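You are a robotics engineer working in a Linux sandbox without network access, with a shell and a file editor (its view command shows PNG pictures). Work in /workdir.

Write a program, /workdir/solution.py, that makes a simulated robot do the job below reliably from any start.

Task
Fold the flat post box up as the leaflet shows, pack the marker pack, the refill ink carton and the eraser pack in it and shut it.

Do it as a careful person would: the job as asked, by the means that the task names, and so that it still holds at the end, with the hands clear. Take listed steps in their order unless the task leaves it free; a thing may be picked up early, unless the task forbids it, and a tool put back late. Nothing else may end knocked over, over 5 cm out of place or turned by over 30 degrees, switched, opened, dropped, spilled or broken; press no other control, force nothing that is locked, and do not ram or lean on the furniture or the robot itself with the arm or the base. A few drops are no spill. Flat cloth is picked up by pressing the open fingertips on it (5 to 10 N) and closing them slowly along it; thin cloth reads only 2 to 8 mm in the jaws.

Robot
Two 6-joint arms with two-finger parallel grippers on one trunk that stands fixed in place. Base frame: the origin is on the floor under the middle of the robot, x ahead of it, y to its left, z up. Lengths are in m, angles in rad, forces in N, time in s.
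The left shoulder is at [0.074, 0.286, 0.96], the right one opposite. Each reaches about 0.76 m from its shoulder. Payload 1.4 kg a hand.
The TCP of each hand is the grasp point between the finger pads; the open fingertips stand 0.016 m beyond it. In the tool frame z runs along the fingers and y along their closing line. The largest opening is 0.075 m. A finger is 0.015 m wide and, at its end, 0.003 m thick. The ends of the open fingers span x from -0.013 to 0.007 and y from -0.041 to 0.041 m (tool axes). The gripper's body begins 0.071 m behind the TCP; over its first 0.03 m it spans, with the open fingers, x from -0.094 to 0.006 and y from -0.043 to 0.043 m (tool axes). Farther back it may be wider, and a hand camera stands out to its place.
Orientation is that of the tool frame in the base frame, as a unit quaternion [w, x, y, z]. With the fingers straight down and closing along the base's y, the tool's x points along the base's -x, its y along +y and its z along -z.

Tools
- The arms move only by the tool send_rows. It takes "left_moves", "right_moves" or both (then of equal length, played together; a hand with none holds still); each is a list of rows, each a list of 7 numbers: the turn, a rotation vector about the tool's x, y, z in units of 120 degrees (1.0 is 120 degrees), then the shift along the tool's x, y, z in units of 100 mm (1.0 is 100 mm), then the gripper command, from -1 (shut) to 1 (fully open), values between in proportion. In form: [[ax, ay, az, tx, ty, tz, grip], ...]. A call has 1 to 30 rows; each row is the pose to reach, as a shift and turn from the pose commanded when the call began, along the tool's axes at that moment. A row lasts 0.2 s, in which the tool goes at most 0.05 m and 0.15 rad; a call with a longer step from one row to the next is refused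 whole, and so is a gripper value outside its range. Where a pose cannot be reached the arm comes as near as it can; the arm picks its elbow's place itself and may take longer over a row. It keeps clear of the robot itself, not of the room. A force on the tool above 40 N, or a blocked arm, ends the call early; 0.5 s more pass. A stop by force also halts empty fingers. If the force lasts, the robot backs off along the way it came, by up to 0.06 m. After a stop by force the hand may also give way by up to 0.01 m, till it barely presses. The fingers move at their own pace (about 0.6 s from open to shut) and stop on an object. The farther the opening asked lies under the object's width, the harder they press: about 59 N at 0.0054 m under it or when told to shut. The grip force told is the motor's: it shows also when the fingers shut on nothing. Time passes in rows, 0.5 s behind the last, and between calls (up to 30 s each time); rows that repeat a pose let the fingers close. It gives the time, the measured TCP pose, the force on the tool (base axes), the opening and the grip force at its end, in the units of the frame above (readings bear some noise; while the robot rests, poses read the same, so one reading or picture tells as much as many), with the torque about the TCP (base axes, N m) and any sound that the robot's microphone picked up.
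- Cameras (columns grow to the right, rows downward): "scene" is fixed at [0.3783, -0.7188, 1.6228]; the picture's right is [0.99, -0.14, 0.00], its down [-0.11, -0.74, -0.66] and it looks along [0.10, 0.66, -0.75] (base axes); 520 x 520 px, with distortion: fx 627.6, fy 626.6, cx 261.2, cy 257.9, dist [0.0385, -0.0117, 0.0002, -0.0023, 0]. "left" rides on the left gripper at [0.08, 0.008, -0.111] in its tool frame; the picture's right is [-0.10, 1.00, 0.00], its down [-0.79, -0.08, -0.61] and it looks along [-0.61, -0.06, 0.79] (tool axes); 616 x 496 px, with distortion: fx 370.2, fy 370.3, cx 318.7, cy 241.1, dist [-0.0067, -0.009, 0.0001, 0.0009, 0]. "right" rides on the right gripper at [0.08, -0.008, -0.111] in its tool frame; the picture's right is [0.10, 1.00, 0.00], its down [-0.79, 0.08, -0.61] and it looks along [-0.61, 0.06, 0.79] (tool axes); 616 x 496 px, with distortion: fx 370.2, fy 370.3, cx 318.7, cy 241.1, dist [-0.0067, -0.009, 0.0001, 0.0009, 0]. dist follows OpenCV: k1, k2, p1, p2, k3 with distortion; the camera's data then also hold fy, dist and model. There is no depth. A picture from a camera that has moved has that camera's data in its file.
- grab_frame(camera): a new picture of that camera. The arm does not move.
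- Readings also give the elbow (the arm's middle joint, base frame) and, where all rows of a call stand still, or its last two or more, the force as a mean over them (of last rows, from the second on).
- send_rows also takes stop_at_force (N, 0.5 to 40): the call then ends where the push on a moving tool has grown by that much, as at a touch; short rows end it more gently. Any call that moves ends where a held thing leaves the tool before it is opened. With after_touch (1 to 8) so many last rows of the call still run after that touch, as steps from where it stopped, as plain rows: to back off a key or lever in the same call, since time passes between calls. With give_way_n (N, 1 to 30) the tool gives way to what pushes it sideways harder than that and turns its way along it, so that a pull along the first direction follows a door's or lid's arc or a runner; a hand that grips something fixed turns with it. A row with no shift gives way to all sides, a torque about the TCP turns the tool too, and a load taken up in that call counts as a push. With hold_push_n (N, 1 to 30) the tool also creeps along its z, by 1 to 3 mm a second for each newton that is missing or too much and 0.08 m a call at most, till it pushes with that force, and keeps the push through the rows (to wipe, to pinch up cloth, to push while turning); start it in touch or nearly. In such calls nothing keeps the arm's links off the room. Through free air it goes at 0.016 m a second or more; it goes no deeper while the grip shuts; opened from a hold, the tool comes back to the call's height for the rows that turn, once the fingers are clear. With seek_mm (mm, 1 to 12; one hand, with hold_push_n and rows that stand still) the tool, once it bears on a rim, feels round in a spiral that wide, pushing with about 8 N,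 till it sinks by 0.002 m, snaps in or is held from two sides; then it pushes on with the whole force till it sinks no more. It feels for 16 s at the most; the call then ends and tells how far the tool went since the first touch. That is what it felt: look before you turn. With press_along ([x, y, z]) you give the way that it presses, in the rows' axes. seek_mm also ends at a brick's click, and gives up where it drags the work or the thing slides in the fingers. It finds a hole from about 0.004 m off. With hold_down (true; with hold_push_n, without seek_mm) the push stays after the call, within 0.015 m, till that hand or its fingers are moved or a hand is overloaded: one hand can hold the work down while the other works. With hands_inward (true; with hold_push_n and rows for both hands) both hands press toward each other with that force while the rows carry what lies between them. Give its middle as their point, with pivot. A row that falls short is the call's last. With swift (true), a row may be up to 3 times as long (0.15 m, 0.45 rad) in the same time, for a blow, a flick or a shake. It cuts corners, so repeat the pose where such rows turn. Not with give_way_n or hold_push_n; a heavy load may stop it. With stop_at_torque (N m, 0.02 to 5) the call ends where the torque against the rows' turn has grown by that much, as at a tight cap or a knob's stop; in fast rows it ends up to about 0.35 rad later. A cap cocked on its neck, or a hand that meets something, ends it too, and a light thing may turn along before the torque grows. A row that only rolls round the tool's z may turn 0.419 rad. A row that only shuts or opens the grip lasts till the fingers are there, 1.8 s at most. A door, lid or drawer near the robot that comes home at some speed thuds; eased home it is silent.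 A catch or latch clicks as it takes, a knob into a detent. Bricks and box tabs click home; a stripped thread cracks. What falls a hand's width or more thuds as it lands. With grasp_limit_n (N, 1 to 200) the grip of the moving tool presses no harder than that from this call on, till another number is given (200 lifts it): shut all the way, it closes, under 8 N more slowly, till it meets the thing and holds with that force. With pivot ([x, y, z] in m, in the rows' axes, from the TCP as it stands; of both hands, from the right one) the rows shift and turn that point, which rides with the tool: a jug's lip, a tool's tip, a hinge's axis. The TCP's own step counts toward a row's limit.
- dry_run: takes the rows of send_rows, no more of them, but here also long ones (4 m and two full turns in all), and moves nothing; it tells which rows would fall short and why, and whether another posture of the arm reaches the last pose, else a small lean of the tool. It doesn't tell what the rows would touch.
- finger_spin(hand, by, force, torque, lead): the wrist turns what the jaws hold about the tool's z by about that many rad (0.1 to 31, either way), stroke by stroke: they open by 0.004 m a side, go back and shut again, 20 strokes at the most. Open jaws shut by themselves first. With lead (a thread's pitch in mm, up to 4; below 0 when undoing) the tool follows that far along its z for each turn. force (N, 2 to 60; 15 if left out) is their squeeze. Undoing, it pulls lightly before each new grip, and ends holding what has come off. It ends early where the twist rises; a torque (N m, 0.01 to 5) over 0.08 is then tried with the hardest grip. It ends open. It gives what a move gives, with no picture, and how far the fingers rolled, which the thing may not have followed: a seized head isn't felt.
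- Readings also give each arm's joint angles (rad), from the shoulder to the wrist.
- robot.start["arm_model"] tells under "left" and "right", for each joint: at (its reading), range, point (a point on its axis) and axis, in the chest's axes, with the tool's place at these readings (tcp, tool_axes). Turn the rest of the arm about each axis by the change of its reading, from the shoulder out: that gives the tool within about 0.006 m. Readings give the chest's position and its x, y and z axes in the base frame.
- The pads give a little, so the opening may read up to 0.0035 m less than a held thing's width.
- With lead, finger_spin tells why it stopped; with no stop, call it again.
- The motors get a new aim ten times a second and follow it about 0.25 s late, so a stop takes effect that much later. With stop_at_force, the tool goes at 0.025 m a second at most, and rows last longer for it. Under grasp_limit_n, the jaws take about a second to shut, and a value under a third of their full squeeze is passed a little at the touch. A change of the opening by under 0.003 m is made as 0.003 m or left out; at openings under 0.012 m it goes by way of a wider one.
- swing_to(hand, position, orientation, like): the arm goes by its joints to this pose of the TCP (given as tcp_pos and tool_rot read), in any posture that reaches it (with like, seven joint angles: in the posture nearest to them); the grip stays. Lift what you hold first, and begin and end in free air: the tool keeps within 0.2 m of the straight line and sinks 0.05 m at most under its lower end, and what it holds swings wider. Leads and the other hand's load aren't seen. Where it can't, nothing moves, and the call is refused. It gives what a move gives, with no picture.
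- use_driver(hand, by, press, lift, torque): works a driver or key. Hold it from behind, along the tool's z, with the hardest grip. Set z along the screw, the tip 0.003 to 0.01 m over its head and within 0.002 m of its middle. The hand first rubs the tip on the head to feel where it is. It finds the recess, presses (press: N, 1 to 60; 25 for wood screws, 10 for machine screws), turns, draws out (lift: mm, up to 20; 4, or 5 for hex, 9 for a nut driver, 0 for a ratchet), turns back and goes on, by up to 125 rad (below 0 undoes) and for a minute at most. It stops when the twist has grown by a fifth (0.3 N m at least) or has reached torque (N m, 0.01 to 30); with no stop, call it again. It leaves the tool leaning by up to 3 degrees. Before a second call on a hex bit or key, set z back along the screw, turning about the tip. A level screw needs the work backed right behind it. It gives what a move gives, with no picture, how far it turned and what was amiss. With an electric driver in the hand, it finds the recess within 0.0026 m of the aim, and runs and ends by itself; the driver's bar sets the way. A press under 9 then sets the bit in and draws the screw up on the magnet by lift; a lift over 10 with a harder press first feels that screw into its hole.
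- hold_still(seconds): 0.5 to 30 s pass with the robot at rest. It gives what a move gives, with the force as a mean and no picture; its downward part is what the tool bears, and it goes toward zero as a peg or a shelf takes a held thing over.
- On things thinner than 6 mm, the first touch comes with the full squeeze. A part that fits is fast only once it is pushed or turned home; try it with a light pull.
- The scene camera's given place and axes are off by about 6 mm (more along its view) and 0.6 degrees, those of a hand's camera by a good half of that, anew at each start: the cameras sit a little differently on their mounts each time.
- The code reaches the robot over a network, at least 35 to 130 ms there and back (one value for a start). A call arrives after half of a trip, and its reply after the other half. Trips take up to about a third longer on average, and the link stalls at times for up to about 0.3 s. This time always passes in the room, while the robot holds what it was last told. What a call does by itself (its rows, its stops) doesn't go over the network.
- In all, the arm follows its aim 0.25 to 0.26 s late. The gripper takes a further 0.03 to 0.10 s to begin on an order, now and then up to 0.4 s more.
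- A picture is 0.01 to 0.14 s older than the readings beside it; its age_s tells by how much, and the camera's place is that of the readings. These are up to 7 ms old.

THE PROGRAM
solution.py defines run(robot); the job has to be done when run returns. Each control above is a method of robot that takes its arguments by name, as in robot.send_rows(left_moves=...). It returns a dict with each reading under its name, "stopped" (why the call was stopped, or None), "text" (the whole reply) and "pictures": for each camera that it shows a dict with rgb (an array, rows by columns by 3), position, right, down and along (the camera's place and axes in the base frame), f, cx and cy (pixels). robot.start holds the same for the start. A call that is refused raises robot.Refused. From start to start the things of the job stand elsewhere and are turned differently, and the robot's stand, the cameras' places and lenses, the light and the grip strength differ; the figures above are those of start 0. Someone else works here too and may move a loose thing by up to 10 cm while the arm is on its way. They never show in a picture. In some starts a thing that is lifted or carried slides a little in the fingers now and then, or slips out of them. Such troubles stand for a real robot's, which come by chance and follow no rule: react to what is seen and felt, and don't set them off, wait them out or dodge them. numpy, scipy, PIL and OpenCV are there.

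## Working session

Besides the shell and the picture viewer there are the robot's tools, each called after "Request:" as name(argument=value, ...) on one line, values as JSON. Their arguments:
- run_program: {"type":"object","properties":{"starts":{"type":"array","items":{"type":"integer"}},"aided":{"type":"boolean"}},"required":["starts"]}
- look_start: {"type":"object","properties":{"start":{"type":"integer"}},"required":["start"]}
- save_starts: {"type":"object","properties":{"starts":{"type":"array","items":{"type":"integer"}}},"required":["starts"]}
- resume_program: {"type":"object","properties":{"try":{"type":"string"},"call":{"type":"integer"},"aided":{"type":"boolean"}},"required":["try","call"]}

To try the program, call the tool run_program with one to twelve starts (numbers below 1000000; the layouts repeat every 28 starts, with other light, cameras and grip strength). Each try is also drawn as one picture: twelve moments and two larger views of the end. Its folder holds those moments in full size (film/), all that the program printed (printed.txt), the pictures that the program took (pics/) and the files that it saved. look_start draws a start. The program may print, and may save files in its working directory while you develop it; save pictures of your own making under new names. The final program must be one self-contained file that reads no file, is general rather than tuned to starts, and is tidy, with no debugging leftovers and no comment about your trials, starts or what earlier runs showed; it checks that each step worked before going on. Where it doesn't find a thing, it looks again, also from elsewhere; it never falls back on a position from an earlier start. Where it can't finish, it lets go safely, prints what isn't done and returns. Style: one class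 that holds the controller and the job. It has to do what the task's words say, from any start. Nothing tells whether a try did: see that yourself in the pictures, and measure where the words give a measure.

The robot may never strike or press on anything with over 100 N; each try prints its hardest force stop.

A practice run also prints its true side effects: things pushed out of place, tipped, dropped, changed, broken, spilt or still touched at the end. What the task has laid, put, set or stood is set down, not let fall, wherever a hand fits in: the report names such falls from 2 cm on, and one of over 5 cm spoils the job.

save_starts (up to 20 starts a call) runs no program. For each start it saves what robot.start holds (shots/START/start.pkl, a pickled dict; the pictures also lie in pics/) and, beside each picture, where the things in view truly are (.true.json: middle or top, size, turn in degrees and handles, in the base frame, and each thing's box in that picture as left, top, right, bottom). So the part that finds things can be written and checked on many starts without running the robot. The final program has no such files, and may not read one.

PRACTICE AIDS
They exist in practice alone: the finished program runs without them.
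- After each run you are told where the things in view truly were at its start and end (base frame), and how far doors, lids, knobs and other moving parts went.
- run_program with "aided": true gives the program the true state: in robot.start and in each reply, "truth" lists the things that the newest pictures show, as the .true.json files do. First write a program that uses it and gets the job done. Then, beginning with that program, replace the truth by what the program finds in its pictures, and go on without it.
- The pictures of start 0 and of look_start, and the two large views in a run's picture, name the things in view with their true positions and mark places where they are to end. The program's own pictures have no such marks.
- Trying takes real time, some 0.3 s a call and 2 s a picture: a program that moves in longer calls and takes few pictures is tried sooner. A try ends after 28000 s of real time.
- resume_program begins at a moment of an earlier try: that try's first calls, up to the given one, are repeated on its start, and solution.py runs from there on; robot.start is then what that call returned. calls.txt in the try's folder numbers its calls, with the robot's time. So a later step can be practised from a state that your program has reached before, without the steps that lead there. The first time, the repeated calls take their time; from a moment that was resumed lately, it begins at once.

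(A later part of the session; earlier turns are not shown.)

```bash
cd /workdir; cat src/a_paths.py src/b_control.py
```

```text
# ---------------------------------------------------------------- strokes of the hands
# Each function gives named lists of waypoints in the box frame for tool axes R.

# One way to do a step; holds are the ways in which the other hand may keep the blank still meanwhile,
# and sequels those in which it may finish the step while the first hand stays where its strokes end.
Way = namedtuple("Way", "name hand strokes keys cost holds sequels")
Hold = namedtuple("Hold", "point R force opening shut", defaults=(0, 0))
HOVER = 55.0
LAST = {"front": "inner", "back": "flap"}  # the panels that end these two chains
PRISE = 9.0  # the push that lifts a flat edge
DWELL = 15  # rows for which a crease is kept bent, so that it springs back less
COUNTER = 0.3  # share of a push that the holding hand leans against
PACE = {"rock": 5, "prise": 5, "enter": 4, "hold": 9, "bend": 8, "roll": 8, "stand": 8, "press": 4, "release": 16}  # mm a row
AJAR = 85, 55, 57  # back wall, lid and flap when the tucking begins
# What the same hinges may show after a try at shutting, some with a spread of their own.
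DOWN = ((88, 3), (96, 6), (84, 3)), ((87, 3), (76, 8), (80, 8))
SPRUNG = ((50, 3), (54, 4), 20), *(((49, 2), (lid, 4), (55, 6)) for lid in (42, 30, 18)), (20, 40, (55, 6))
GRIP_HEIGHT, GRIP_FORCE = 6.0, 14.0  # of the fingertips on the goods
SLOTS = dict(zip(GOODS, (((14, 0), (25, 0)), ((-21, 39), (-23, 39)), ((-22, -44), (-23, -33)))))  # on the way down, at rest
PRESSING = [stance(heading, pitch, lean) for heading in range(0, 360, 30)
            for pitch, lean in ((0, 0), (30, 0), (0, 30), (0, -30), (25, 30), (25, -30), (40, 0))]


def press_holds(points, force):
    return [Hold((*point[:2], CARD), R, force, 0) for point in points for R in PRESSING]


def grip_holds(points, force, heading=0):
    """Grips on a wall with the fingers clear of the back ears."""
    holds = [Hold(point, stance(heading + flip, pitch), force, 36) for point in points for flip in (0, 180) for pitch in (-12, 0, 20, 40)]
    outline = np.linspace(FINGER[[1, 2]], FINGER[[0, 4]], 8).reshape(-1, 3) - TIP * UP
    return [hold for hold in holds if all(u < 50 or z > 51 for u, _, z in outline @ hold.R.T + hold.point)]


FRONT_GRIPS = grip_holds([(-58, v, 28) for v in (-55, 0, 55)], 8, 90)
SIDE_GRIPS = grip_holds([(u, 92 * s, 25) for u in (-15, 15) for s in SIDE.values()], 18)
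RIM_PRESSES = [Hold((-55.5, v, 53), rot(V, -42) @ stance(heading, pitch), 15, 8, 8)  # clear of the closing lid
               for v in (-40, 0, 40) for heading in (90, -90) for pitch in (0, 15, 30)]
BASE_PRESSES = [hold for hold in press_holds([(20, v) for v in (-30, 0, 30)], 21)  # clear of the upright lid
                if ((BODY_BALLS[:, :3] - TIP * UP) @ hold.R[0] + BODY_BALLS[:, 3]).max() < 50]


def clear_of_roll(hold):
    """Whether a holding hand stays out of the sweep of the front wall's inner half."""
    balls = np.vstack([FINGER_BALLS, BODY_BALLS])
    u, v, z = ((balls[:, :3] - TIP * UP) @ hold.R.T + hold.point).T
    return (np.maximum(np.abs(v) - 89, np.hypot(u + 58, z - 50) - 48) > balls[:, 3]).all()


# A side that is held upright stops the front wall; one that leans out lets it pass.
ROLL_GRIPS = list(filter(clear_of_roll, grip_holds([(u, 92 * s, 25) for u in (15, 23) for s in SIDE.values()], 16)))


def key_poses(strokes):
    """A few of the poses that the strokes pass through, with the forces and the openings there."""
    path = sum(strokes.values(), [])
    keys = [shifted(path[0], UP * HOVER)]
    for T, effort in path:
        if all(np.abs(T - key)[:3].max(0) @ [40, 40, 40, 1] + 3 * np.abs(effort - other)[1:4].max() > 22 for key, other in keys):
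            keys.append((T, effort))
    poses, efforts = map(np.array, zip(*keys))
    return poses, efforts[:, 1:4], efforts[:, 0]


def hinge_line(name, along):
    """A point on the hinge of a flat panel, the hinge's axis, the way out and how far the edge is."""
    _, point, axis, _ = PANELS[name]
    out, outline = np.cross(UP, axis), PANELS[LAST.get(name, name)][3]
    return point + along * np.abs(axis), axis, out, dot(outline - point[:2], out[:2]).max()


def holding(point, R, force, opening, shut):
    """Takes a standing wall between the fingers, or sets their tips on the card, and presses down."""
    def at(height, opening, force=0):
        return aim(R, point + height * UP, opening, -UP * force, lead=lowest(R))

    return {"hold": [at(3, opening), at(3, shut)] + [at(0, shut)] * (3 if opening > shut else 1) + [at(0, shut, force)],
            "release": [at(0, shut), at(2, opening), at(4, opening), at(6, opening), shifted(at(6, opening), -60 * R[:, 2])]}


def swinging(which, end, R):
    """Sweeps an ear between the fingers, pinches it and turns it round its corner, nearly up to its side."""
    away, inward = (-U if end == "front" else U), -SIDE[which] * V

    def turned(angle, opening, height=31, far=46, aside=0):
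        Q = rot(np.cross(away, inward), angle)
        return aim(Q @ R, 58.3 * away - 91.5 * inward + Q @ (away * far - inward * aside) + height * UP, opening, lead=lowest(R))

    return {"grip": [turned(26, OPEN, far=11, aside=6), turned(26, 44, far=32), turned(26, 16), turned(26, 0), turned(26, 0)],
            "swing": [turned(angle, 0) for angle in np.linspace(26, 163, 12)] + [turned(163, 0)] * (DWELL if end == "back" else 1),
            "release": [turned(angle, 0) for angle in np.linspace(163, 90, 5)]
            + [turned(90, 24), turned(90, 24), turned(90, 24, 75)]}


def folded(name, **angles):
    """Pose of a panel when the hinges have these angles."""
    return panel_poses([angles.get(hinge, 0) for hinge in HINGES])[NAMES.index(name)]


def with_finger(R, side, point, opening, force=(0, 0, 0)):
    """A waypoint with the tip of the finger that lies toward that side at the point."""
    across = R[:, 1] * np.sign(R[:, 1] @ side)
    return aim(R, point - across * opening / 2, opening, force, np.asarray(point), lowest(R))


def prising(name, along, R):
    """A finger's heel slides along the table against the edge of a flat panel. As the finger rocks
    onto its toe it takes the edge up; then it swivels under it and rises till the crease gives."""
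    hinge, axis, out, length = hinge_line(name, along)

    def at(inside, height, push, down, pitch=0, swivel=8, lean=11):
        Q = rot(UP, swivel * np.sign(np.cross(R[:, 0], out)[2])) @ rot(axis, -lean) @ R @ rot(V, -pitch)
        heel = hinge * [1, 1, 0] + out * (length - inside) + UP * (height + max(0, (HEEL - TOE) * Q[2, 0]))
        return aim(Q, heel - 22 * Q[:, 1] * np.sign(Q[:, 1] @ out), 44, -push * out - down * UP, heel, HEEL)

    rises = [at(3 + 0.7 * height ** 2 / length, height, np.interp(height, (15, 35, 100), (20, 13, 6)),
                np.interp(height, (0, 15), (6, -130 / length)), 26, -10, 24) for height in length * np.array([0, 0.15, 0.4, 0.7])]
    return {"push": [at(-7, 5, 0, 0), at(-7, 0, 0, 3), at(0, 0, 9, 4), at(0, 0, 20, 7)],
            "rock": [at(0, 0, 20, 7), at(0, 0, 20, 6.5, 26)], "prise": rises}


def bending(name, along, R, now):
    """A finger's pad lifts the edge of a side, gets behind it and bends it so far over that it
    springs back to upright."""
    hinge, axis, out, length = hinge_line(name, along)

    def at(angle, force=(0, 0, 0), drop=0.0, outside=0.0):
        point = hinge + rot(axis, angle) @ (out * length - UP * CARD / 2) - drop * rot(axis, max(angle, 80)) @ out
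        return with_finger(rot(axis, -np.interp(angle, (20, 90), (22, 0))) @ R, out, point + out * outside,
                           np.interp(angle, (30, 90), (44, 34)), force)

    def behind(angle, force=5.0):
        way = rot(axis, angle) @ (UP - out * np.interp(angle, (30, 90), (1.2, 0.15)))
        return at(angle, way * force, np.interp(angle, (95, 130), (15, 12)))

    return {"enter": [at(now, drop=-5, outside=14), at(now, drop=15, outside=14), at(now, drop=15)],
            "bend": [behind(angle) for angle in (32, 50, 70, 90, 110, 128, 145, 158) if angle > now + 4],
            "dwell": [behind(158)] * DWELL,
            "release": [behind(133, 2.5), behind(108, 1), at(78, drop=10, outside=4), shifted(at(78, outside=4), 40 * UP)]}


def rolling(along, R, tilt, front, now):
    """The back of one finger pushes the upper half of the front wall over, then straight down, as a wall
    that is pushed in swings the ears into its way. The other finger backs the wall, the sooner the more
    the hand is tilted, and the jaws squeeze both halves together."""
    def behind(front, over, opening, force=0, ahead=0, tilt=tilt):
        point = apply(chained("inner", front, 0.6 * over, 0.4 * over), (-144 if force else -140, along, 0))
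        return with_finger(rot(V, -tilt) @ R, U, point + ahead * U, opening, rot(V, min(front + 0.85 * over, 180)) @ UP * force)

    def backing(u, z, opening, force):
        return with_finger(rot(V, -33) @ R, -U, (u, along, z), opening, force * U)

    if now > 75:
        bend = [backing(-112, 26, OPEN, 0), backing(-85, 30, OPEN, 2), backing(-63, 37, OPEN, 7), backing(-63, 37, 38, 7)]
        roll = [behind(90, 118, 37, 9)]
    else:
        bend = [behind(front, now, 14, 0, -50, 0), behind(front, now, 14, 0, -8, 0), behind(70, now + 8, 30, tilt=0)]
        bend += [behind(90, over, 60, 7, ahead, tilt * min(over / 68, 1)) for over, ahead in ((20, 5), (45, 3), (68, -1), (90, -3))
                 if now + 10 <= over <= max(now + 35, 68)]
        roll = [behind(90, 95, 64 - tilt, 9, -2), behind(90, 118, 48 - tilt / 2, 9)]
    return {"bend": bend, "roll": roll + [behind(90, 135, 31, 9, tilt=tilt / 2)],
            "squeeze": [aim(R, np.array([u, along, 16]), opening, -force * UP, lead=lowest(R))
                        for u, opening, force in ((-50, 28, 7), (-54, 18, 5), (-58, 0, 2), (-58, 0, 2), (-58, 0, 2))]}


def pinched(name, along, R, first, second, angle, force=(0, 0, 0), opening=0):
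    """A waypoint with the last panel of a chain between the fingers."""
    hinge, _, out, _ = hinge_line(name, along)
    T = chained(name, first, second, angle)
    tilt = Rotation.align_vectors([T[:3, 2]], [-out])[0].as_matrix()
    return aim(tilt @ R, apply(T, hinge + 24 * out), opening, force, lead=lowest(R))


def pinching(name, along, R, first, second, now):
    """Brings one finger under the last panel of a chain, and pinches it."""
    hinge, _, out, length = hinge_line(name, along)
    slope = now + (first + second) * ("wing" not in name)
    angle = now - slope + np.interp(slope, (0, 70, 125), (42, 70, 125))
    shut = [pinched(name, along, R, first, second, angle, opening=opening) for opening in (14, 0, 0)]

    def under(far):
        u, v, z = apply(chained(name, first, second, now), hinge + far * out - 13 * UP)
        return with_finger(shut[0][0][:3, :3], out, (u, v, max(z, 0)), 44, -3 * UP * (z < 0))

    return [under(length + 20), under(length - 6)] + shut


def withdrawing(rest):
    return [rest] + [shifted(rest, -far * rest[0][:3, 2], 36) for far in (0, 4, 60)]


def erecting(along, R, *now):
    """Pulls the front wall upright by its inner half."""
    def held(front, over, force=0):
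        return pinched("inner", along, R, front, over / 2, over / 2, rot(V, front) @ (UP - 0.6 * U) * force)

    return {"grip": pinching("inner", along, R, *now), "bend": [held(25, 30, 5), held(60, 15, 5), held(88, 6, 6)],
            "release": withdrawing(held(50, 25))}


def lifting(along, R, *now):
    """Pulls the lid up taut by its flap, which bends the crease of the back wall, then turns the flap in."""
    def held(back, lid, flap, pull=0, press=0):
        return pinched("flap", along, R, back, lid, flap, rot(-V, back + lid) @ U * pull - press * UP)

    return {"grip": pinching("flap", along, R, *now),
            "raise": [held(18, 30, 0, 2), held(22, 50, 0, 5), held(58, 17, 0, 8), held(58, 17, 0, 8)],
            "turn": [held(40, 20, 0), held(10, 12, 60, press=3), held(0, 0, 112, press=5), held(0, 0, 112, press=5)],
            "release": withdrawing(held(5, 7, 60))}


def pulling(name, along, R, back, lid, now):
    """Pinches a wing of the raised lid and turns it up while it lays the lid down. Then
    one fingertip stands on the lid, and the other closes on the panel and presses it nearly flat."""
    hinge, axis, out, _ = hinge_line(name, along)

    def standing(angle, force, height=0, lever=32):
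        span, rise = 58 - lever * np.cos(np.radians(183 - angle)), 32 * np.sin(np.radians(183 - angle)) - 2.2
        return with_finger(rot(axis, np.degrees(np.arctan2(rise, span))) @ R, -out, hinge - 58 * out + UP * (CARD / 2 + height),
                           np.hypot(span, rise), -force * UP - 3.5 * out * (height < 10))

    return {"grip": pinching(name, along, R, back, lid, now),
            "pull": [pinched(name, along, R, back * share, lid * share, max(angle, now), -force * UP)
                     for share, angle, force in ((0.7, 65, 3), (0.35, 85, 5), (0, 112, 5))],
            "bend": [standing(75, 1, 7)],
            "stand": [standing(75, 5), standing(75, 20)],
            "press": [standing(angle, 20) for angle in (100, 120, 135, 150, 170)] + [standing(178, 20, lever=40)] * 3,
            "release": [standing(140, 14), standing(80, 4), standing(80, 0, 65)]}


def shutting(along, R, back, lid):
    """The shut fingers lift the lid by its front corner, then push low on it, so that the back wall
    stands up before the lid comes down. Later one stands on the table and the other is a fence for the box."""
    def at(back, lid, far, force=0.0, drag=0.3, shift=(0, 0, 0)):
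        Q, (u, v, z) = rot(V, 36) @ R, apply(folded("lid", back=back, lid=lid), (109.6 + far, along, 0)) + shift
        return aim(Q, np.array([u, v, max(z, 2)]), 0, rot(-V, back + lid) @ (UP + U * drag) * force, lead=lowest(Q))

    def behind(u, z, opening=OPEN, force=0, tilt=18):
        return with_finger(rot(V, tilt) @ R, U, (u, along, z), opening, -force * (UP + 0.2 * U))

    if back + lid < 65:
        strokes = {"enter": [at(back, lid, 113, shift=(40, 0, 10)), at(back, lid, 113, shift=(26, 0, -16)),
                             at(back, lid, 113, 1, -0.5, (-4, 0, -16))],
                   "raise": [at(max(back, 35), max(lid, 25), 85, 2), at(65, max(lid, 22), 38, 3)]}
    else:
        strokes = {"enter": [at(back, lid, 30, shift=(45, 0, 20)), at(back, lid, 22, shift=(14, 0, 0))],
                   "raise": [at(80, lid, 22, 4)]}
    return {**strokes, "bend": [at(90, max(lid, 28), 36, 6), at(90, max(lid, 45), 38, 7)],
            "slide": [at(90, max(lid, 50), 46, 5), at(86, max(lid, 59), 60, 3, -0.3)],
            "leave": [behind(55, 100, 0, tilt=36), behind(166, 48)],
            "fence": [behind(166, 12), behind(138, 7), behind(138, 0), behind(138, 0, force=18)]}


def tucking(along, R):
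    """The front fingertip turns the flap in till it lies against its pad, and takes it down behind the
    front wall, while the rear one keeps the lid from rising. The pad leaves outward, as it would pull
< truncated lines 258-346 >
... "left": slice(23, 35), "right": slice(35, 47)}
# Places to which the box may be moved, as steps in x, y and heading from where it lies.
STEP, MOST_STEPS = np.array([25, 25, 12]), np.array([12, 16, 16])
ARMS_APART = np.array([-3, 8])  # least gap between the arms as they are and as they are commanded
# How far a detour takes the first joint, the middle ones and the last toward their parked angles.
DETOURS = [(0, 0, 0), (0, 1, 0), (0.4, 0, 0), (0.3, 0.5, 0), (0.5, 0.5, 1), (1, 0, 0)]
VERTICAL = np.array([0, 0, 1, 0, 0, 0])
MATCH = 0.4  # the box counts as seen if this share of its edges is found
ARM_DOUBT = [0.7, 1, 1, 3, 3, 3, 7, 5, 1.5, 1.5, 1.5, 1]


class BoxPacker:
    """The controller and the job."""

    def __init__(self, robot):
        self.robot, self.reading = robot, robot.start
        self.state = np.zeros(47)
        self.state[[ERRORS[hand].stop - 1 for hand in SIDE]] = 1.8
        self.doubt = np.diag(np.r_[[8, 8, 2], [0.3] * 14, [7] * 3, [0.7] * 3, ARM_DOUBT * 2] ** 2)
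        self.sent, self.joints, self.effort, self.lag, self.extra, self.settled = ({} for _ in range(6))
        for hand in SIDE:
            self.effort[hand] = np.r_[OPEN, np.zeros(6)]
            self.rebase(hand)
            self.settled[hand] = 4
        self.mount = {h: inv(self.sent[h]) @ told_pose(robot.start["pictures"][h]) for h in SIDE}
        self.mount_error = {hand: np.zeros(3) for hand in SIDE}
        self.mount_shifts = {hand: [] for hand in SIDE}
        self.ground = np.full((*MAP_SIZE, 3), 500.0)
        self.tray, self.goods, self.packed, self.missed = None, {}, set(), set()
        self.picture, self.guesses = None, ()
        self.helper, self.hold, self.load, self.clicks = None, None, (), 0

    # ------------------------------------------------------------ what is known

    @property
    def box(self):
        return on_table(*self.state[PLACE])

    def angle(self, hinge):
        return self.state[FOLDS][HINGES.index(hinge)]

    def panel(self, name):
        return panel_poses(self.state[FOLDS])[NAMES.index(name)]

    def forget(self, index, value, spread):
        self.doubt[index], self.doubt[:, index] = 0, 0
        self.state[index], self.doubt[index, index] = value, spread ** 2

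    def expect(self, hinge, angle=None, spread=15.0):
        """Notes what an action should have done to a hinge."""
        self.forget(FOLDS.start + HINGES.index(hinge), self.angle(hinge) if angle is None else angle,
                    spread)

    def expect_folds(self, spread, **angles):
        """An angle may come with a spread of its own."""
        for hinge, angle in angles.items():
            self.expect(hinge, *np.r_[angle, spread][:2])

    def expect_place(self, spread=8.0, place=None):
        """Notes that the box may have moved."""
        for i, value in enumerate(self.state[PLACE].copy() if place is None else place):
            self.forget(i, value, spread if i < 2 else spread / 2.5)

    def read_joints(self, hand):
        return np.delete(self.reading[hand + "_joint angles"], 2)

    def opening(self, hand):
        return self.reading[hand + "_gripper_width"] * 1000

    def joint_error(self, hand, q, errors):
        T, J = forward(hand, q)
        weight = np.r_[-UP, np.cross(T[:3, :3] @ [-30, 0, -110], -UP)] @ J / 400
        return np.radians(errors[:6] + errors[11] * weight * [0, 0, 0, 1, 1, 0])

    def true_pose(self, hand, q, errors=None):
        """Where the tool really is when the motors read q."""
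        errors = self.state[ERRORS[hand]] if errors is None else errors
        T = forward(hand, q + self.joint_error(hand, q, errors))[0]
        return pose(p=(*errors[6:8], 0)) @ T @ pose(p=errors[8:11])

    def motor_angles(self, hand, T):
        errors = self.state[ERRORS[hand]]
        q = solve(hand, pose(p=(*-errors[6:8], 0)) @ T @ pose(p=-errors[8:11]))[0]
        return q - self.joint_error(hand, q, errors)

    def tool(self, hand):
        """Measured pose of the tool in the box frame."""
        return inv(self.box) @ self.true_pose(hand, self.read_joints(hand))

    # ------------------------------------------------------------ moving

    def rebase(self, hand):
        """The robot has taken the pose at which it stopped for its command."""
        self.joints[hand], self.lag[hand], self.extra[hand] = self.read_joints(hand), np.zeros(6), np.zeros(6)
        self.sent[hand], self.settled[hand] = forward(hand, self.joints[hand])[0], 0
        self.effort[hand] = np.r_[self.effort[hand][0], np.zeros(6)]

    def settle(self, hand):
        """Learns from where a free arm has come to rest what its command and its friction are."""
        q, lead = self.read_joints(hand), self.lag[hand] * DEAD_BAND - DROOP
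        self.settled[hand] = 1 if np.abs(q - self.joints[hand]).max() > 0.05 else self.settled[hand] + 1
        self.sent[hand] = blend(self.sent[hand], forward(hand, q + lead)[0], 1 / min(self.settled[hand], 4))
        self.lag[hand] = np.clip((solve(hand, self.sent[hand])[0] + DROOP - q) / DEAD_BAND, -1, 1)
        self.joints[hand], self.extra[hand] = q, np.zeros(6)

    def send(self, steps):
        """One call of rows, from lists of (commanded pose, joint angles, effort)."""
        rows = {}
        for hand, todo in steps.items():
            changes = [(inv(self.sent[hand]) @ T, effort[0]) for T, _, effort in todo]
            rows[hand + "_moves"] = [np.r_[turn_of(T) / 120, T[:3, 3] / 100, np.clip(2 * opening / OPEN - 1, -1, 1)].tolist()
                                     for T, opening in changes]
        try:
            self.reading = self.robot.send_rows(**rows)
        except self.robot.Refused as refusal:
            self.log("REFUSED", str(refusal)[:150])
            for hand in steps:
                self.joints[hand] = self.read_joints(hand)
            return False
        self.clicks += str(self.reading.get("heard")).count("click")
        short = re.search(r"out of reach\D*(\d+)", self.reading["text"])
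        for hand in SIDE:
            if self.reading["stopped"] and not short:
                self.rebase(hand)
            elif hand in steps and (not short or int(short[1]) > 1):
                self.sent[hand], self.joints[hand], self.effort[hand] = steps[hand][int(short[1]) - 2 if short else -1]
        return not (short or self.reading["stopped"])

    def limit_grip(self, hand, force=200):
        row = [0] * 6 + [min(2 * self.effort[hand][0] / OPEN - 1, 1)]
        self.reading = self.robot.send_rows(**{hand + "_moves": [row]}, grasp_limit_n=force)

    def play(self, tracks, tries=4):
        """Sends lists of (joint angles, effort), leading the soft joints by what friction and the
        wanted force take. Returns whether the robot got through them."""
        steps, origins = {hand: [] for hand in tracks}, []
        for i in range(min(map(len, tracks.values()))):
            goals, parts = {}, 1
            for hand, track in tracks.items():
                q, effort = track[i]
                self.lag[hand] = np.clip(self.lag[hand] + (q - self.joints[hand]) / 0.004, -1, 1)
                lead = self.lag[hand] * DEAD_BAND - DROOP + effort[1:] @ forward(hand, q)[1] / STIFFNESS
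                lead += self.extra[hand] * min(np.linalg.norm(effort[1:4]) / 3.5, 1)
                self.joints[hand], self.effort[hand] = q, effort
                before = steps[hand][-1][0] if steps[hand] else self.sent[hand]
                goals[hand] = before, forward(hand, np.clip(q + lead, LOWEST, HIGHEST))[0]
                change = inv(before) @ goals[hand][1]
                parts = max(parts, np.linalg.norm(change[:3, 3]) / 48, np.linalg.norm(turn_of(change)) / 8.3)
            origins += [i] * int(np.ceil(parts))
            for hand, (before, goal) in goals.items():
                steps[hand] += [(blend(before, goal, f), self.joints[hand], self.effort[hand])
                                for f in np.linspace(0, 1, int(np.ceil(parts)) + 1)[1:]]
        for i in range(0, len(origins), 30):
            if not self.send({hand: todo[i:i + 30] for hand, todo in steps.items()}):
                # Neither a panel that gives way between the fingers nor a holding hand that is blocked is a reason to stop.
                row = re.search(rf"row (\d+) (.*left the tool|.{self.helper} hand.*blocked)", self.reading["text"])
                return bool(row and tries) and self.play(
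                    {hand: track[origins[i + int(row[1]) - 1]:] for hand, track in tracks.items()}, tries - 1)
        return True

    def move(self, paths, step=12.0, frame=None):
        """Takes hands through waypoints in straight lines; the frame is the box's unless given."""
        frame = self.box if frame is None else frame
        now = {hand: (self.true_pose(hand, self.joints[hand]), self.effort[hand]) for hand in paths}
        tracks = {hand: [] for hand in paths}
        for i in range(max(map(len, paths.values()))):
            goals, parts = {}, 1
            for hand, path in paths.items():
                T, effort = path[min(i, len(path) - 1)]
                goals[hand] = frame @ T, np.r_[effort[0], (effort[1:].reshape(2, 3) @ frame[:3, :3].T).ravel()]
                change, more = inv(now[hand][0]) @ goals[hand][0], goals[hand][1] - now[hand][1]
                parts = max(parts, np.linalg.norm(change[:3, 3]) / step, np.linalg.norm(more[1:4]) * 3 / step,
                            np.linalg.norm(turn_of(change)) / min(6, step / 2), abs(more[0]) / 20)
            for hand, (T, effort) in goals.items():
                start, before = now[hand]
                tracks[hand] += [(self.motor_angles(hand, blend(start, T, f)), before + (effort - before) * f)
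                                 for f in np.linspace(0, 1, int(np.ceil(parts)) + 1)[1:]]
            now = goals
        return self.play(tracks)

    def insist(self, hand, times=1, most=75.0, axes=1):
        """Leads an arm that pushes and is held back by as much more as it lacks on these axes, up to a limit."""
        q = self.joints[hand]
        J = forward(hand, q)[1]
        for _ in range(times):
            lack = axes * (J @ (q - self.read_joints(hand)))
            if np.linalg.norm(lack[:3]) < 3:
                break
            extra = self.extra[hand] + np.linalg.solve(J, lack)
            self.extra[hand] = extra * min(1, most / np.linalg.norm(J[:3] @ extra))
            if not self.play({hand: [(q, self.effort[hand])]}):
                return False
        return True

    def room(self, points):
        """Distances from the table's front edge, from anything on it or the robot's stand, and from tall things."""
        cell = np.clip((points[..., :2] - MAP_CORNER) / CELL + 0.5, 0, np.array(MAP_SIZE) - 1).astype(int)
        return np.moveaxis(self.ground[cell[..., 0], cell[..., 1]], -1, 0)

    def clearance(self, balls):
        """Distance from the table and what stands about."""
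        radius, height = balls[..., 3], balls[..., 2] - TABLE
        _, low, tall = self.room(balls)
        table = height + np.where(np.arange(radius.shape[-1]) < 2 * len(FINGER_BALLS), 100, 10)
        return (np.min([table, tall + height / 5, np.hypot(low, np.maximum(height - 25, 0))], 0) - radius).min(-1)

    def box_balls(self, box):
        rows = EDGES[::4]
        poses = box @ panel_poses(self.state[FOLDS])[rows[:, 0].astype(int)]
        return np.einsum("nij,nj->ni", poses, np.c_[rows[:, 1:3], np.ones((len(rows), 2))])

    def raised(self, hand, T, height):
        """The pose at that height, pointing outward as far as the wrist needs it."""
        axis = np.cross(unit(np.r_[from_base(hand, T[:, 3]), 0]), UP)
        poses = np.array([pose(rot(axis, tilt) @ T[:3, :3], (*T[:2, 3], height)) for tilt in range(0, 70, 10)])
        return poses[np.argmax(np.minimum(solve(hand, poses)[1], min(0.15, solve(hand, T)[1])))]

    def route(self, hand, goal, opening):
        """Poses that lead to the goal, and by how much they come nearer to things than they should."""
        start, other = self.true_pose(hand, self.joints[hand]), OTHER[hand]
        shift = np.r_[self.state[ERRORS[hand]][6:8], 0, 0]
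        other_arm = np.vstack([arm_balls(other, self.true_pose(other, self.joints[other]), self.effort[other][0])[1],
                               arm_balls(other, self.sent[other], self.effort[other][0])[1] + shift + (0, 0, 0, 8)])
        box, best = self.box_balls(self.box), (None, np.inf)
        for detour, height in product(DETOURS, (0, 90, 140, 200, 270)):
            ends = [start, goal]
            if height:
                ends = [self.raised(hand, T, max(T[2, 3], TABLE + height)) for T in ends]
            stops = [solve(hand, T)[0] for T in ends]
            if any(detour):
                stops[1:1] = [q + (PARKED - q) * np.repeat(detour, (1, 4, 1)) for q in stops]
            poses = [blend(start, ends[0], f) for f in np.linspace(0, 1, int(ends[0][2, 3] - start[2, 3] + 69) // 35)]
            for a, b in zip(stops, stops[1:]):
                poses += [forward(hand, q)[0] for q in np.linspace(a, b, int(np.abs(b - a).max() / 0.1) + 2)[1:]]
            poses += [blend(ends[1], goal, f) for f in np.linspace(0, 1, int(ends[1][2, 3] - goal[2, 3]) // 35 + 2)[1:]]
            margin, balls = arm_balls(hand, np.array(poses), opening)
            room = np.array([self.clearance(balls), off_body(balls - shift), gap(balls, other_arm) - 10, gap(balls, box),
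                             margin * 300 + 15])
            lack = (np.minimum(room[:, [0, -1]].min(1), 15)[:, None] - room).max()
            if lack < best[1]:
                best = poses, lack
            if lack < 1:
                break
        return best

    def travel(self, hand, waypoint, frame=None):
        """Goes to a waypoint through free air. Returns whether the hand got there."""
        goal, opening = (self.box if frame is None else frame) @ waypoint[0], waypoint[1][0]
        before = self.effort[hand][0]
        poses, lack = self.route(hand, goal, max(opening, before))
        if lack > 5 and not self.hold and frame is not None and self.route(OTHER[hand], forward(OTHER[hand], PARKED)[0], OPEN)[1] < 5:
            self.park(OTHER[hand])
            poses, lack = self.route(hand, goal, max(opening, before))
        if lack > 15:
            self.log("NO WAY", hand, round(lack))
            return False
        poses[-1:] = [blend(poses[-2], goal, f) for f in (0.55, 0.85, 1)]
        arrived = self.play({hand: [(self.motor_angles(hand, T), np.r_[opening if i else before, np.zeros(6)])
                                    for i, T in enumerate(poses[1:])]})
        self.settle(hand)
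        return arrived

    def park(self, hand):
        if np.abs(self.joints[hand] - PARKED).max() > 0.15:
            self.travel(hand, (forward(hand, PARKED)[0], [OPEN]), np.eye(4))

    def set_jaws(self, hand, *openings):
        self.play({hand: [(self.joints[hand], np.r_[opening, self.effort[hand][1:]]) for opening in np.repeat(openings, 2)]})
```

```bash
cd /workdir; sed -n 250,345p src/a_paths.py; sed -n 1,8p src/b_control.py; cat src/c_zplan.py
```

```text
            "slide": [at(90, max(lid, 50), 46, 5), at(86, max(lid, 59), 60, 3, -0.3)],
            "leave": [behind(55, 100, 0, tilt=36), behind(166, 48)],
            "fence": [behind(166, 12), behind(138, 7), behind(138, 0), behind(138, 0, force=18)]}


def tucking(along, R):
    """The front fingertip turns the flap in till it lies against its pad, and takes it down behind the
    front wall, while the rear one keeps the lid from rising. The pad leaves outward, as it would pull
    the flap up again, and the rear finger takes the lid down and presses it home."""
    def front(point, tilt, inward=0.0, down=0.0, opening=55):
        return with_finger(rot(V, -tilt) @ R, -U, point + along * V, opening, np.array([inward, 0, -down]))

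    def rear(z, down=0.0):
        return with_finger(R, U, (-28, along, z), 66, -down * UP)

    return {"touch": [front(flap_spot(*AJAR) + 16 * UP, 18), front(flap_spot(*AJAR) + (1, 0, -4), 18, 0.5, 1.5)],
            "catch": [front(flap_spot(85, 61, 66), 18, 0.5, 3)],
            "bend": [front((-52, 0, 87), 9, 3, 4), front((-42, 0, 82), 1, 5, 5), front((-38, 0, 77), -1, 5.5, 5),
                     front((-41, 0, 66), 6, 5.5, 5), front((-44, 0, 51), 15, 5, 6)],
            "hop": [front((-48, 0, 56), 7, 2, 5, 58), front((-62, 0, 59), -1, 0, 5, 70), front((-74, 0, 58), -4, 0, 6, 74),
                    front((-80, 0, 66), 0, opening=74), rear(72)],
            "press": [rear(50, 5), rear(50, 9)], "release": [rear(z) for z in (52, 58, 120)]}


def pressing(along, R):
    """The fingertips lie across the top of the doubled front wall and press on it, harder and harder."""
    def at(height, force=0):
        return aim(R, np.array([-56.5, along, 52 + height]), 5, force * (0.15 * U - UP), lead=lowest(R))

    return {"land": [at(12), at(0, 4)], "press": [at(0, force) for force in (12, 16, 21)]}


def chained(name, first, second, angle):
    """Pose of a panel that hangs on two others, for the angles of the three hinges."""
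    parent = PANELS[name][0]
    return folded(name, **{PANELS[parent][0]: first, parent: second, name: angle})


def way_of(name, hand, strokes, cost=0.0, holds=(), sequels=()):
    return Way(name, hand, strokes, key_poses(strokes), cost, holds, sequels)


def picking(name, R):
    """Takes one of the goods across its width, in its own frame."""
    def at(z, opening):
        return aim(R, (GRIP_HEIGHT + z + abs(R[2, 1]) * wide / 2.5) * UP, opening)

    wide, pitch = GOODS[name][1] + 22, -np.degrees(R[2, 0])
    lookout = np.array([np.sign(R[0, 0]) * (25 + 2.4 * pitch), -90 * R[1, 2], 80])
    return {"view": [aim(R @ rot(V, min(pitch, 28)), lookout, OPEN)],
            "reach": [at(42, OPEN), at(26, wide), at(0, wide)], "grip": [at(0, 0)] * 3 + [at(25, 0)],
            "lift": [shifted(at(95, 0), R[:, 2] * (-100, -100, 0))]}


def drawing(name, distance):
    """Draws one of the goods nearer with the fingertips on its top; the frame's x points away from the arm."""
    def at(x, z, force=0):
        return aim(R, np.array([x, 0, GOODS[name][2] + z]), 8, -force * (UP + 0.4 * U), lead=TOE)

    R = stance(0, np.interp(distance, (640, 700), (40, 53)))
    return [at(-8, 45), at(-8, 0), at(-8, 0, 8), at(-65, 0, 8), at(-65, 0), at(-65, 60)]


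def placing(name, R):
    """Lowers one of the goods clear of the walls, shifts it to its place and sets it down."""
    def at(place, z, opening=0, force=0):
        return aim(R, np.array([*place, CARD + GRIP_HEIGHT + z]), opening, -force * UP)

    (entry, rest), loose = SLOTS[name], GOODS[name][1] + 7
    return {"lower": [at(entry, 55), at(entry, 5), at(rest, 2), at(rest, 0, 0, 2)],
            "release": [at(rest, 0, loose)] * 3 + [at(rest, 22, loose), at(entry, 60, loose), at((0, 0), 95, OPEN)]}


def firmness(hand, points):
    """A stretched arm presses less firmly; this counts like room."""
    return np.interp(np.linalg.norm(from_base(hand, points), axis=-1), (590, 625, 640, 740), (50, 16, 8, 0))


def thrust(hand, points, forces):
    """An arm can't push hard straight away from its shoulder and keep its fingertips down; this counts like room."""
    outward = dot(np.asarray(forces)[..., :2], unit(from_base(hand, points)))
    return np.interp(outward, (11, 15, 17, 20), (50, 16, 8, 4))


def flap_spot(back, lid, flap):
    """The place on the flap's outside by which it is tucked in."""
    return apply(chained("flap", back, lid, flap), (246, 0, 0))


def lid_guess(back, lid, flap):
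    return {"back": back, "lid": lid, "flap": flap, **dict.fromkeys(WINGS, (92, 3))}


# Parts of the estimated state. Each arm has six joint offsets, a shift of its base (2), a shift
# of its tool (3) and the sag of its wrist; the scene camera has a shift and a turn.
PLACE, FOLDS = slice(0, 3), slice(3, 17)
ERRORS = {"scene": slice(17, 23), "left": slice(23, 35), "right": slice(35, 47)}
# Places to which the box may be moved, as steps in x, y and heading from where it lies.
STEP, MOST_STEPS = np.array([25, 25, 12]), np.array([12, 16, 16])
ARMS_APART = np.array([-3, 8])  # least gap between the arms as they are and as they are commanded
# How far a detour takes the first joint, the middle ones and the last toward their parked angles.
    # ------------------------------------------------------------ choosing how and where

    def ease(self, hand, poses, forces, opening):
        """Room to the joints' limits and to things for tool poses, and the balls of the arm as it
        is and as it is commanded."""
        errors = self.state[ERRORS[hand]]
        poses, offsets = pose(p=(*-errors[6:8], 0)) @ poses, np.radians(errors[:6])
        margin, balls = arm_balls(hand, poses, opening, offsets)
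        led_margin, led_balls = arm_balls(hand, led(hand, poses, forces, offsets), opening) if np.any(forces) else (margin, balls)
        room = np.minimum(300 * np.minimum(margin, led_margin) - 10, 0.45 * np.minimum(off_body(balls), off_body(led_balls)))
        balls = balls + (*errors[6:8], 0, 0)
        tips = balls[..., [0, len(FINGER_BALLS)], :]
        ground = np.where(tips[..., 2] < TABLE + 20, self.room(tips)[0], np.inf).min(-1)
        room = np.min([room, ground, self.clearance(balls), thrust(hand, poses[..., 3], forces)], 0)
        return room, np.array([balls, led_balls])

    def leeway(self, way, boxes):
        """How much room an arm has for its strokes, for each pose of the box."""
        room = 720 - np.linalg.norm(from_base(way.hand, boxes @ way.keys[0][0, :, 3]), axis=1)
        if way.holds:
            points = np.einsum("nij,kj->nki", boxes, [(*point, 1) for point in {hold.point for hold in way.holds}])
            room = np.minimum(room, np.minimum(firmness(OTHER[way.hand], points), self.room(points)[0] - 10).max(1))
        for T, force, opening in zip(*way.keys):
            open_ = room > 0
            room[open_] = np.minimum(room[open_], self.ease(way.hand, boxes[open_] @ T, boxes[open_, :3, :3] @ force, opening)[0])
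        return room

    def best_way(self, ways, place, spare=8):
        """The cheapest of the ways that can be done at that place, and a hold for the other hand.
        A hand that holds the blank already keeps its hold."""
        box, rated = on_table(*place), []
        for way in ways:
            if not self.hold or (way.hand != self.helper and self.hold.point in [hold.point for hold in way.holds]):
                ease, balls, push = self.rate(way, box)
                if ease > spare:
                    rated.append((way.cost - min(ease, 50) / 50, len(rated), way, balls.reshape(2, -1, 4), COUNTER * push))
        standing = self.box_balls(box)
        standing = standing[standing[:, 2] > TABLE + 10]
        for _, _, way, balls, push in sorted(rated):
            if not way.holds:
                return way, None
            holds = [self.hold] if self.hold else way.holds
            poses = box @ np.array([[pose(hold.R, hold.point + z * UP - TIP * hold.R[:, 2]) for z in (0, 70)] for hold in holds])
            ease, helper = self.ease(OTHER[way.hand], poses, np.array([(-UP * hold.force - push, 0 * UP) for hold in holds]), 0)
            leeway = np.min([ease.min(1), self.room(poses[:, 0, :3, 3])[0] - 10, firmness(OTHER[way.hand], poses[:, 0, :3, 3]),
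                             gap(helper[0, :, 0], standing) + [0.3 * spare + 2 * hold.point[2] for hold in holds]], 0)
            fit = leeway > spare
            apart = (gap(helper[:, fit, 0], balls[:, None]).T - ARMS_APART).min(1)
            leeway[fit] = np.minimum(leeway[fit], apart)
            i = np.argmax(np.minimum(leeway, 45) - 40 * poses[:, 0, 2, 2] * (leeway > spare))
            if leeway[i] > spare and (not way.sequels or self.sequel(way, box)[1] > spare):
                return way, holds[i]
        return None, None

    def footing(self, boxes):
        """How far the box stays from the things on the table, and its base from the table's edge."""
        points = self.box_balls(np.eye(4))[::2]
        edge, low, _ = self.room(np.einsum("nij,kj->nki", boxes, points))
        return np.minimum(low.min(1), edge[:, (np.abs(points[:, :2]) < [64, 94]).all(1)].min(1) + 10)

    def approach(self, hand, strokes, height=HOVER, blind=False, guesses=()):
        """Hovers over the start of the strokes and looks. Returns whether the hand got there and
        the box is where it was."""
        hover, place = shifted(next(iter(strokes.values()))[0], UP * height), self.state[PLACE].copy()
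        if not (self.travel(hand, hover) and (self.look(hand, *guesses) or blind)) or np.abs(self.state[PLACE] - place).max() > 30:
            return False
        arrived = self.move({hand: [hover]}, step=6)
        self.settle(hand)
        return arrived

    def carry(self, way, places):
        """Slides the box through these places."""
        hand, strokes = way.hand, way.strokes
        self.park(OTHER[hand])
        if not self.approach(hand, strokes):
            return self.refind()
        T, effort = strokes["hold"][-1]
        T = pose(p=3 * UP * (effort[3] == 0)) @ T
        self.move({hand: strokes["hold"] + [(T, effort)] + [(inv(self.box) @ on_table(*place) @ T, effort) for place in places[1:]]}, 18)
        self.expect_place(6 - effort[3], places[-1])
        self.move({hand: strokes["release"]}, 18)
        if not self.look(hand):
            self.refind()

    def prepare(self, ways, later=()):
        """Moves the box if it must, sets the helping hand on it and hovers with the working one."""
        sure, spare = False, 8
        for _ in range(9):
            way, hold = self.best_way(ways, self.state[PLACE], spare)
            if self.hold and not way:
                self.hands_off()
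                continue
            if not way:
                spare = self.relocate(ways, later)
                continue
            self.log("way", way.name, way.hand, next(iter(way.strokes.values()))[0][0][:3, 2], *([np.array(hold.point[:2]), hold.R[:, 2]] if hold and not self.hold else []))
            if not self.hold:
                self.park(way.hand if hold else OTHER[way.hand])
            if hold and not self.hold and self.approach(OTHER[way.hand], holding(*hold), 65, sure):
                self.helper, self.hold = OTHER[way.hand], hold
                if not self.move({self.helper: holding(*hold)["hold"]}, PACE["hold"]):
                    self.let_go()
                    spare += 12
                    continue
                self.expect_place()
            if hold is self.hold and self.approach(way.hand, way.strokes, blind=sure):
                return way
            self.refind()
            sure, spare = True, spare + 8 * sure
        raise RuntimeError("could not bring the box within reach")

    def work(self, hand, path, step=12.0):
        """Moves one hand while the other, if it holds the blank, leans against its push."""
        paths = {hand: path}
        if self.hold:
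            T = inv(self.box) @ self.true_pose(self.helper, self.joints[self.helper])
            paths[self.helper] = [(T, aim(T[:3, :3], UP, self.hold.shut, -UP * self.hold.force - push[1:4] * [COUNTER, COUNTER, 0])[1])
                                  for _, push in path]
        return self.move(paths, step)

    def let_go(self):
        """Takes the helping hand off the blank."""
        if self.hold:
            path = holding(*self.hold)["release"]
            self.move({self.helper: path}, 14, self.true_pose(self.helper, self.joints[self.helper]) @ inv(path[0][0]))
            self.helper = self.hold = None
            self.expect_place()

    def perform(self, hand, strokes):
        """Runs the strokes from the hover and leaves the hand in free air. Returns whether all went well."""
        through, gain = self.move({hand: [shifted(next(iter(strokes.values()))[0], 6 * UP)]}), 1.0
        for key, path in strokes.items():
            if key in ("push", "rock", "prise"):
                path = [self.bearing_down(hand, waypoint, gain) for waypoint in path]
            through = through and (self.bend(hand, path, last=4) if key == "bend" else self.work(hand, path, PACE.get(key, 12)))
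            # The jaws' motor bears half of a push on one finger, and tells it without the friction of the arm.
            felt = 2 * self.reading[hand + "_grip_force"]
            checks = {"grip": self.opening(hand) > 0.8, "push": felt > 1.2, "rock": felt > 1.2,
                      "prise": "bend" not in strokes or self.fingertips(hand)[2] < 70}
            through = through and checks.get(key, True)
            self.tell(key, hand, cam=hand)
            if not through:
                self.retreat(hand)
                break
            if key == "push":
                gain = np.clip(PRISE / felt, 0.78, 1.15)
        self.settle(hand)
        return through

    def fingertips(self, hand):
        return apply(self.tool(hand), TIP * UP)

    def retreat(self, hand, rise=60):
        """Stops pushing, lets go and rises from wherever the hand is."""
        here = self.tool(hand), self.effort[hand]
        self.work(hand, [shifted(here, UP * height, max(self.opening(hand), 30)) for height in (1, 2, 4, rise)])

    def relocate(self, ways, later, away=False):
        """Moves the box to a place where one of the ways can be done, and the later ones too if
        possible, or else to a place from which it gets there with another grip. Returns the room to ask for there."""
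        steps = np.indices(2 * MOST_STEPS + 1).reshape(3, -1).T - MOST_STEPS
        places = self.state[PLACE] + steps * STEP
        boxes, handles = on_table(*places.T), self.handles()
        footing, grips = self.footing(boxes), np.zeros((len(steps), len(handles)), "i1")
        for i, handle in enumerate(handles):
            free = (footing > min(footing[len(steps) // 2] - 3, 8)) & ((handle.name == "wall") | (steps[:, 2] == 0))
            grips[free, i] = np.clip(self.leeway(handle, boxes[free]), 0, 50)

        def room_from(start):
            """The room that each handle has on the straight way to each place."""
            cells = np.rint(np.linspace(start + 0 * steps, steps, 12)).astype(int) + MOST_STEPS
            return grips[np.ravel_multi_index(cells.T, 2 * MOST_STEPS + 1)].min(1)

        steps, places, boxes, footing = [values[(footing > 8) & grips.any(1)] for values in (steps, places, boxes, footing)]
        room = room_from(0)
        direct = room.max(1)
        leeways = [np.array([self.leeway(way, boxes) for way in options]) for options in [ways, *later]]
        for spare in (16, 8, 3, 0):
            cost = np.linalg.norm(steps, axis=1) / 16 - np.interp(footing, (8, 16, 40), (-1.5, 0.4, 1)) + (direct < 12)
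            cost += 3 * away * (np.abs(steps).max(1) < 3)
            for i, (options, leeway) in enumerate(zip([ways, *later], leeways)):
                costs = np.array([[way.cost] for way in options]) + 2 - np.minimum(leeway, 50) / 25
                cost += np.where(leeway > spare, costs, 2.5 if i else np.inf).min(0) * 0.7 ** i
            for n in range(min(150, np.isfinite(cost).sum())):
                best = cost.argmin()
                via = np.minimum(direct, room_from(steps[best]).max(1))
                stop = best if direct[best] >= 12 else np.minimum(via, footing).argmax()
                if via[stop] >= 12 and self.best_way(ways, places[best], spare)[0]:
                    handle = handles[np.argmax(np.where(room[stop] >= 12, room[stop] / 25 - [h.cost for h in handles], -9))]
                    self.log("carry to", places[stop].round(), handle.hand, spare, n, places[best].round() if stop != best else "")
                    if steps[stop].any():
                        self.carry(handle, np.linspace(self.state[PLACE], places[stop], 12))
                    return min(spare / 2, spare - 3)
                cost += 0.5 * (np.abs(steps - steps[best]).max(1) < 3)
                cost[best] = np.inf
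        raise RuntimeError("found no place where the arms reach the " + ways[0].name)

    def rate(self, way, box):
        """The room that a way has, the balls of the arm along it, and its hardest level push."""
        keys, forces, opening = way.keys
        forces = forces @ box[:3, :3].T
        ease, balls = self.ease(way.hand, box @ keys, forces, opening)
        return ease.min(), balls, forces[np.hypot(*forces.T[:2]).argmax()] * [1, 1, 0]

    def sequel(self, way, box):
        """The best of a way's sequels, and the room that it has."""
        T, effort = sum(way.strokes.values(), [])[-1]
        first = self.ease(way.hand, box @ T, box[:3, :3] @ effort[1:4], effort[0])[1]
        rooms = []
        for sequel in way.sequels:
            ease, balls, _ = self.rate(sequel, box)
            rooms.append(min(ease, 40, *gap(balls, first[:, None]).min(1) - ARMS_APART))
        best = np.argmax([room - sequel.cost * (room > 20) for room, sequel in zip(rooms, way.sequels)])
        return way.sequels[best], rooms[best]

    def handles(self):
        """The ways to take hold of the box to slide it; only a grip on a wall can turn it too."""
        sides = [s for which, s in SIDE.items() if self.angle(which + " side") > 70 and self.chain("lid").sum() < 75]
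        grips = grip_holds([(0, 91.5 * s, 25) for s in sides], 0) + grip_holds([(-58, 0, 28)], 0, 90) * (self.clicks >= 2)
        holds = {"wall": grips, "base": press_holds([(30, 0)], 8)[::7] * (len(sides) < 2 and self.clicks < 2)}
        return [way_of(name, hand, holding(*hold), 3 * hold.R[2, 2] + 2 * (name == "base"))
                for hand, name in product(SIDE, holds) for hold in holds[name]]

    def hands_off(self):
        """The hands leave in the reverse order of their coming, so that neither is in the other's way."""
        if self.hold:
            self.park(OTHER[self.helper])
            self.let_go()

    def bend(self, hand, path, most=75.0, axes=1, step=8, last=2):
        """Follows a path against a stiff crease. Returns whether there was no stop."""
        return all(self.work(hand, [point], step) and self.insist(hand, last if point is path[-1] else 2 * point[1][1:].any(), most, axes)
                   for point in path)

    def bearing_down(self, hand, waypoint, gain):
        """An arm that pushes away from its shoulder tends to rise, and one that pushes toward it to dig in."""
        T, effort = waypoint
        out = unit((T[:3, 3] - apply(inv(self.box), (60, 300 * SIDE[hand], 0)))[:2])
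        push = gain * effort[1:3]
        return T, np.r_[effort[0], push, effort[3] - 0.48 * push @ out, gain * effort[4:]]
```

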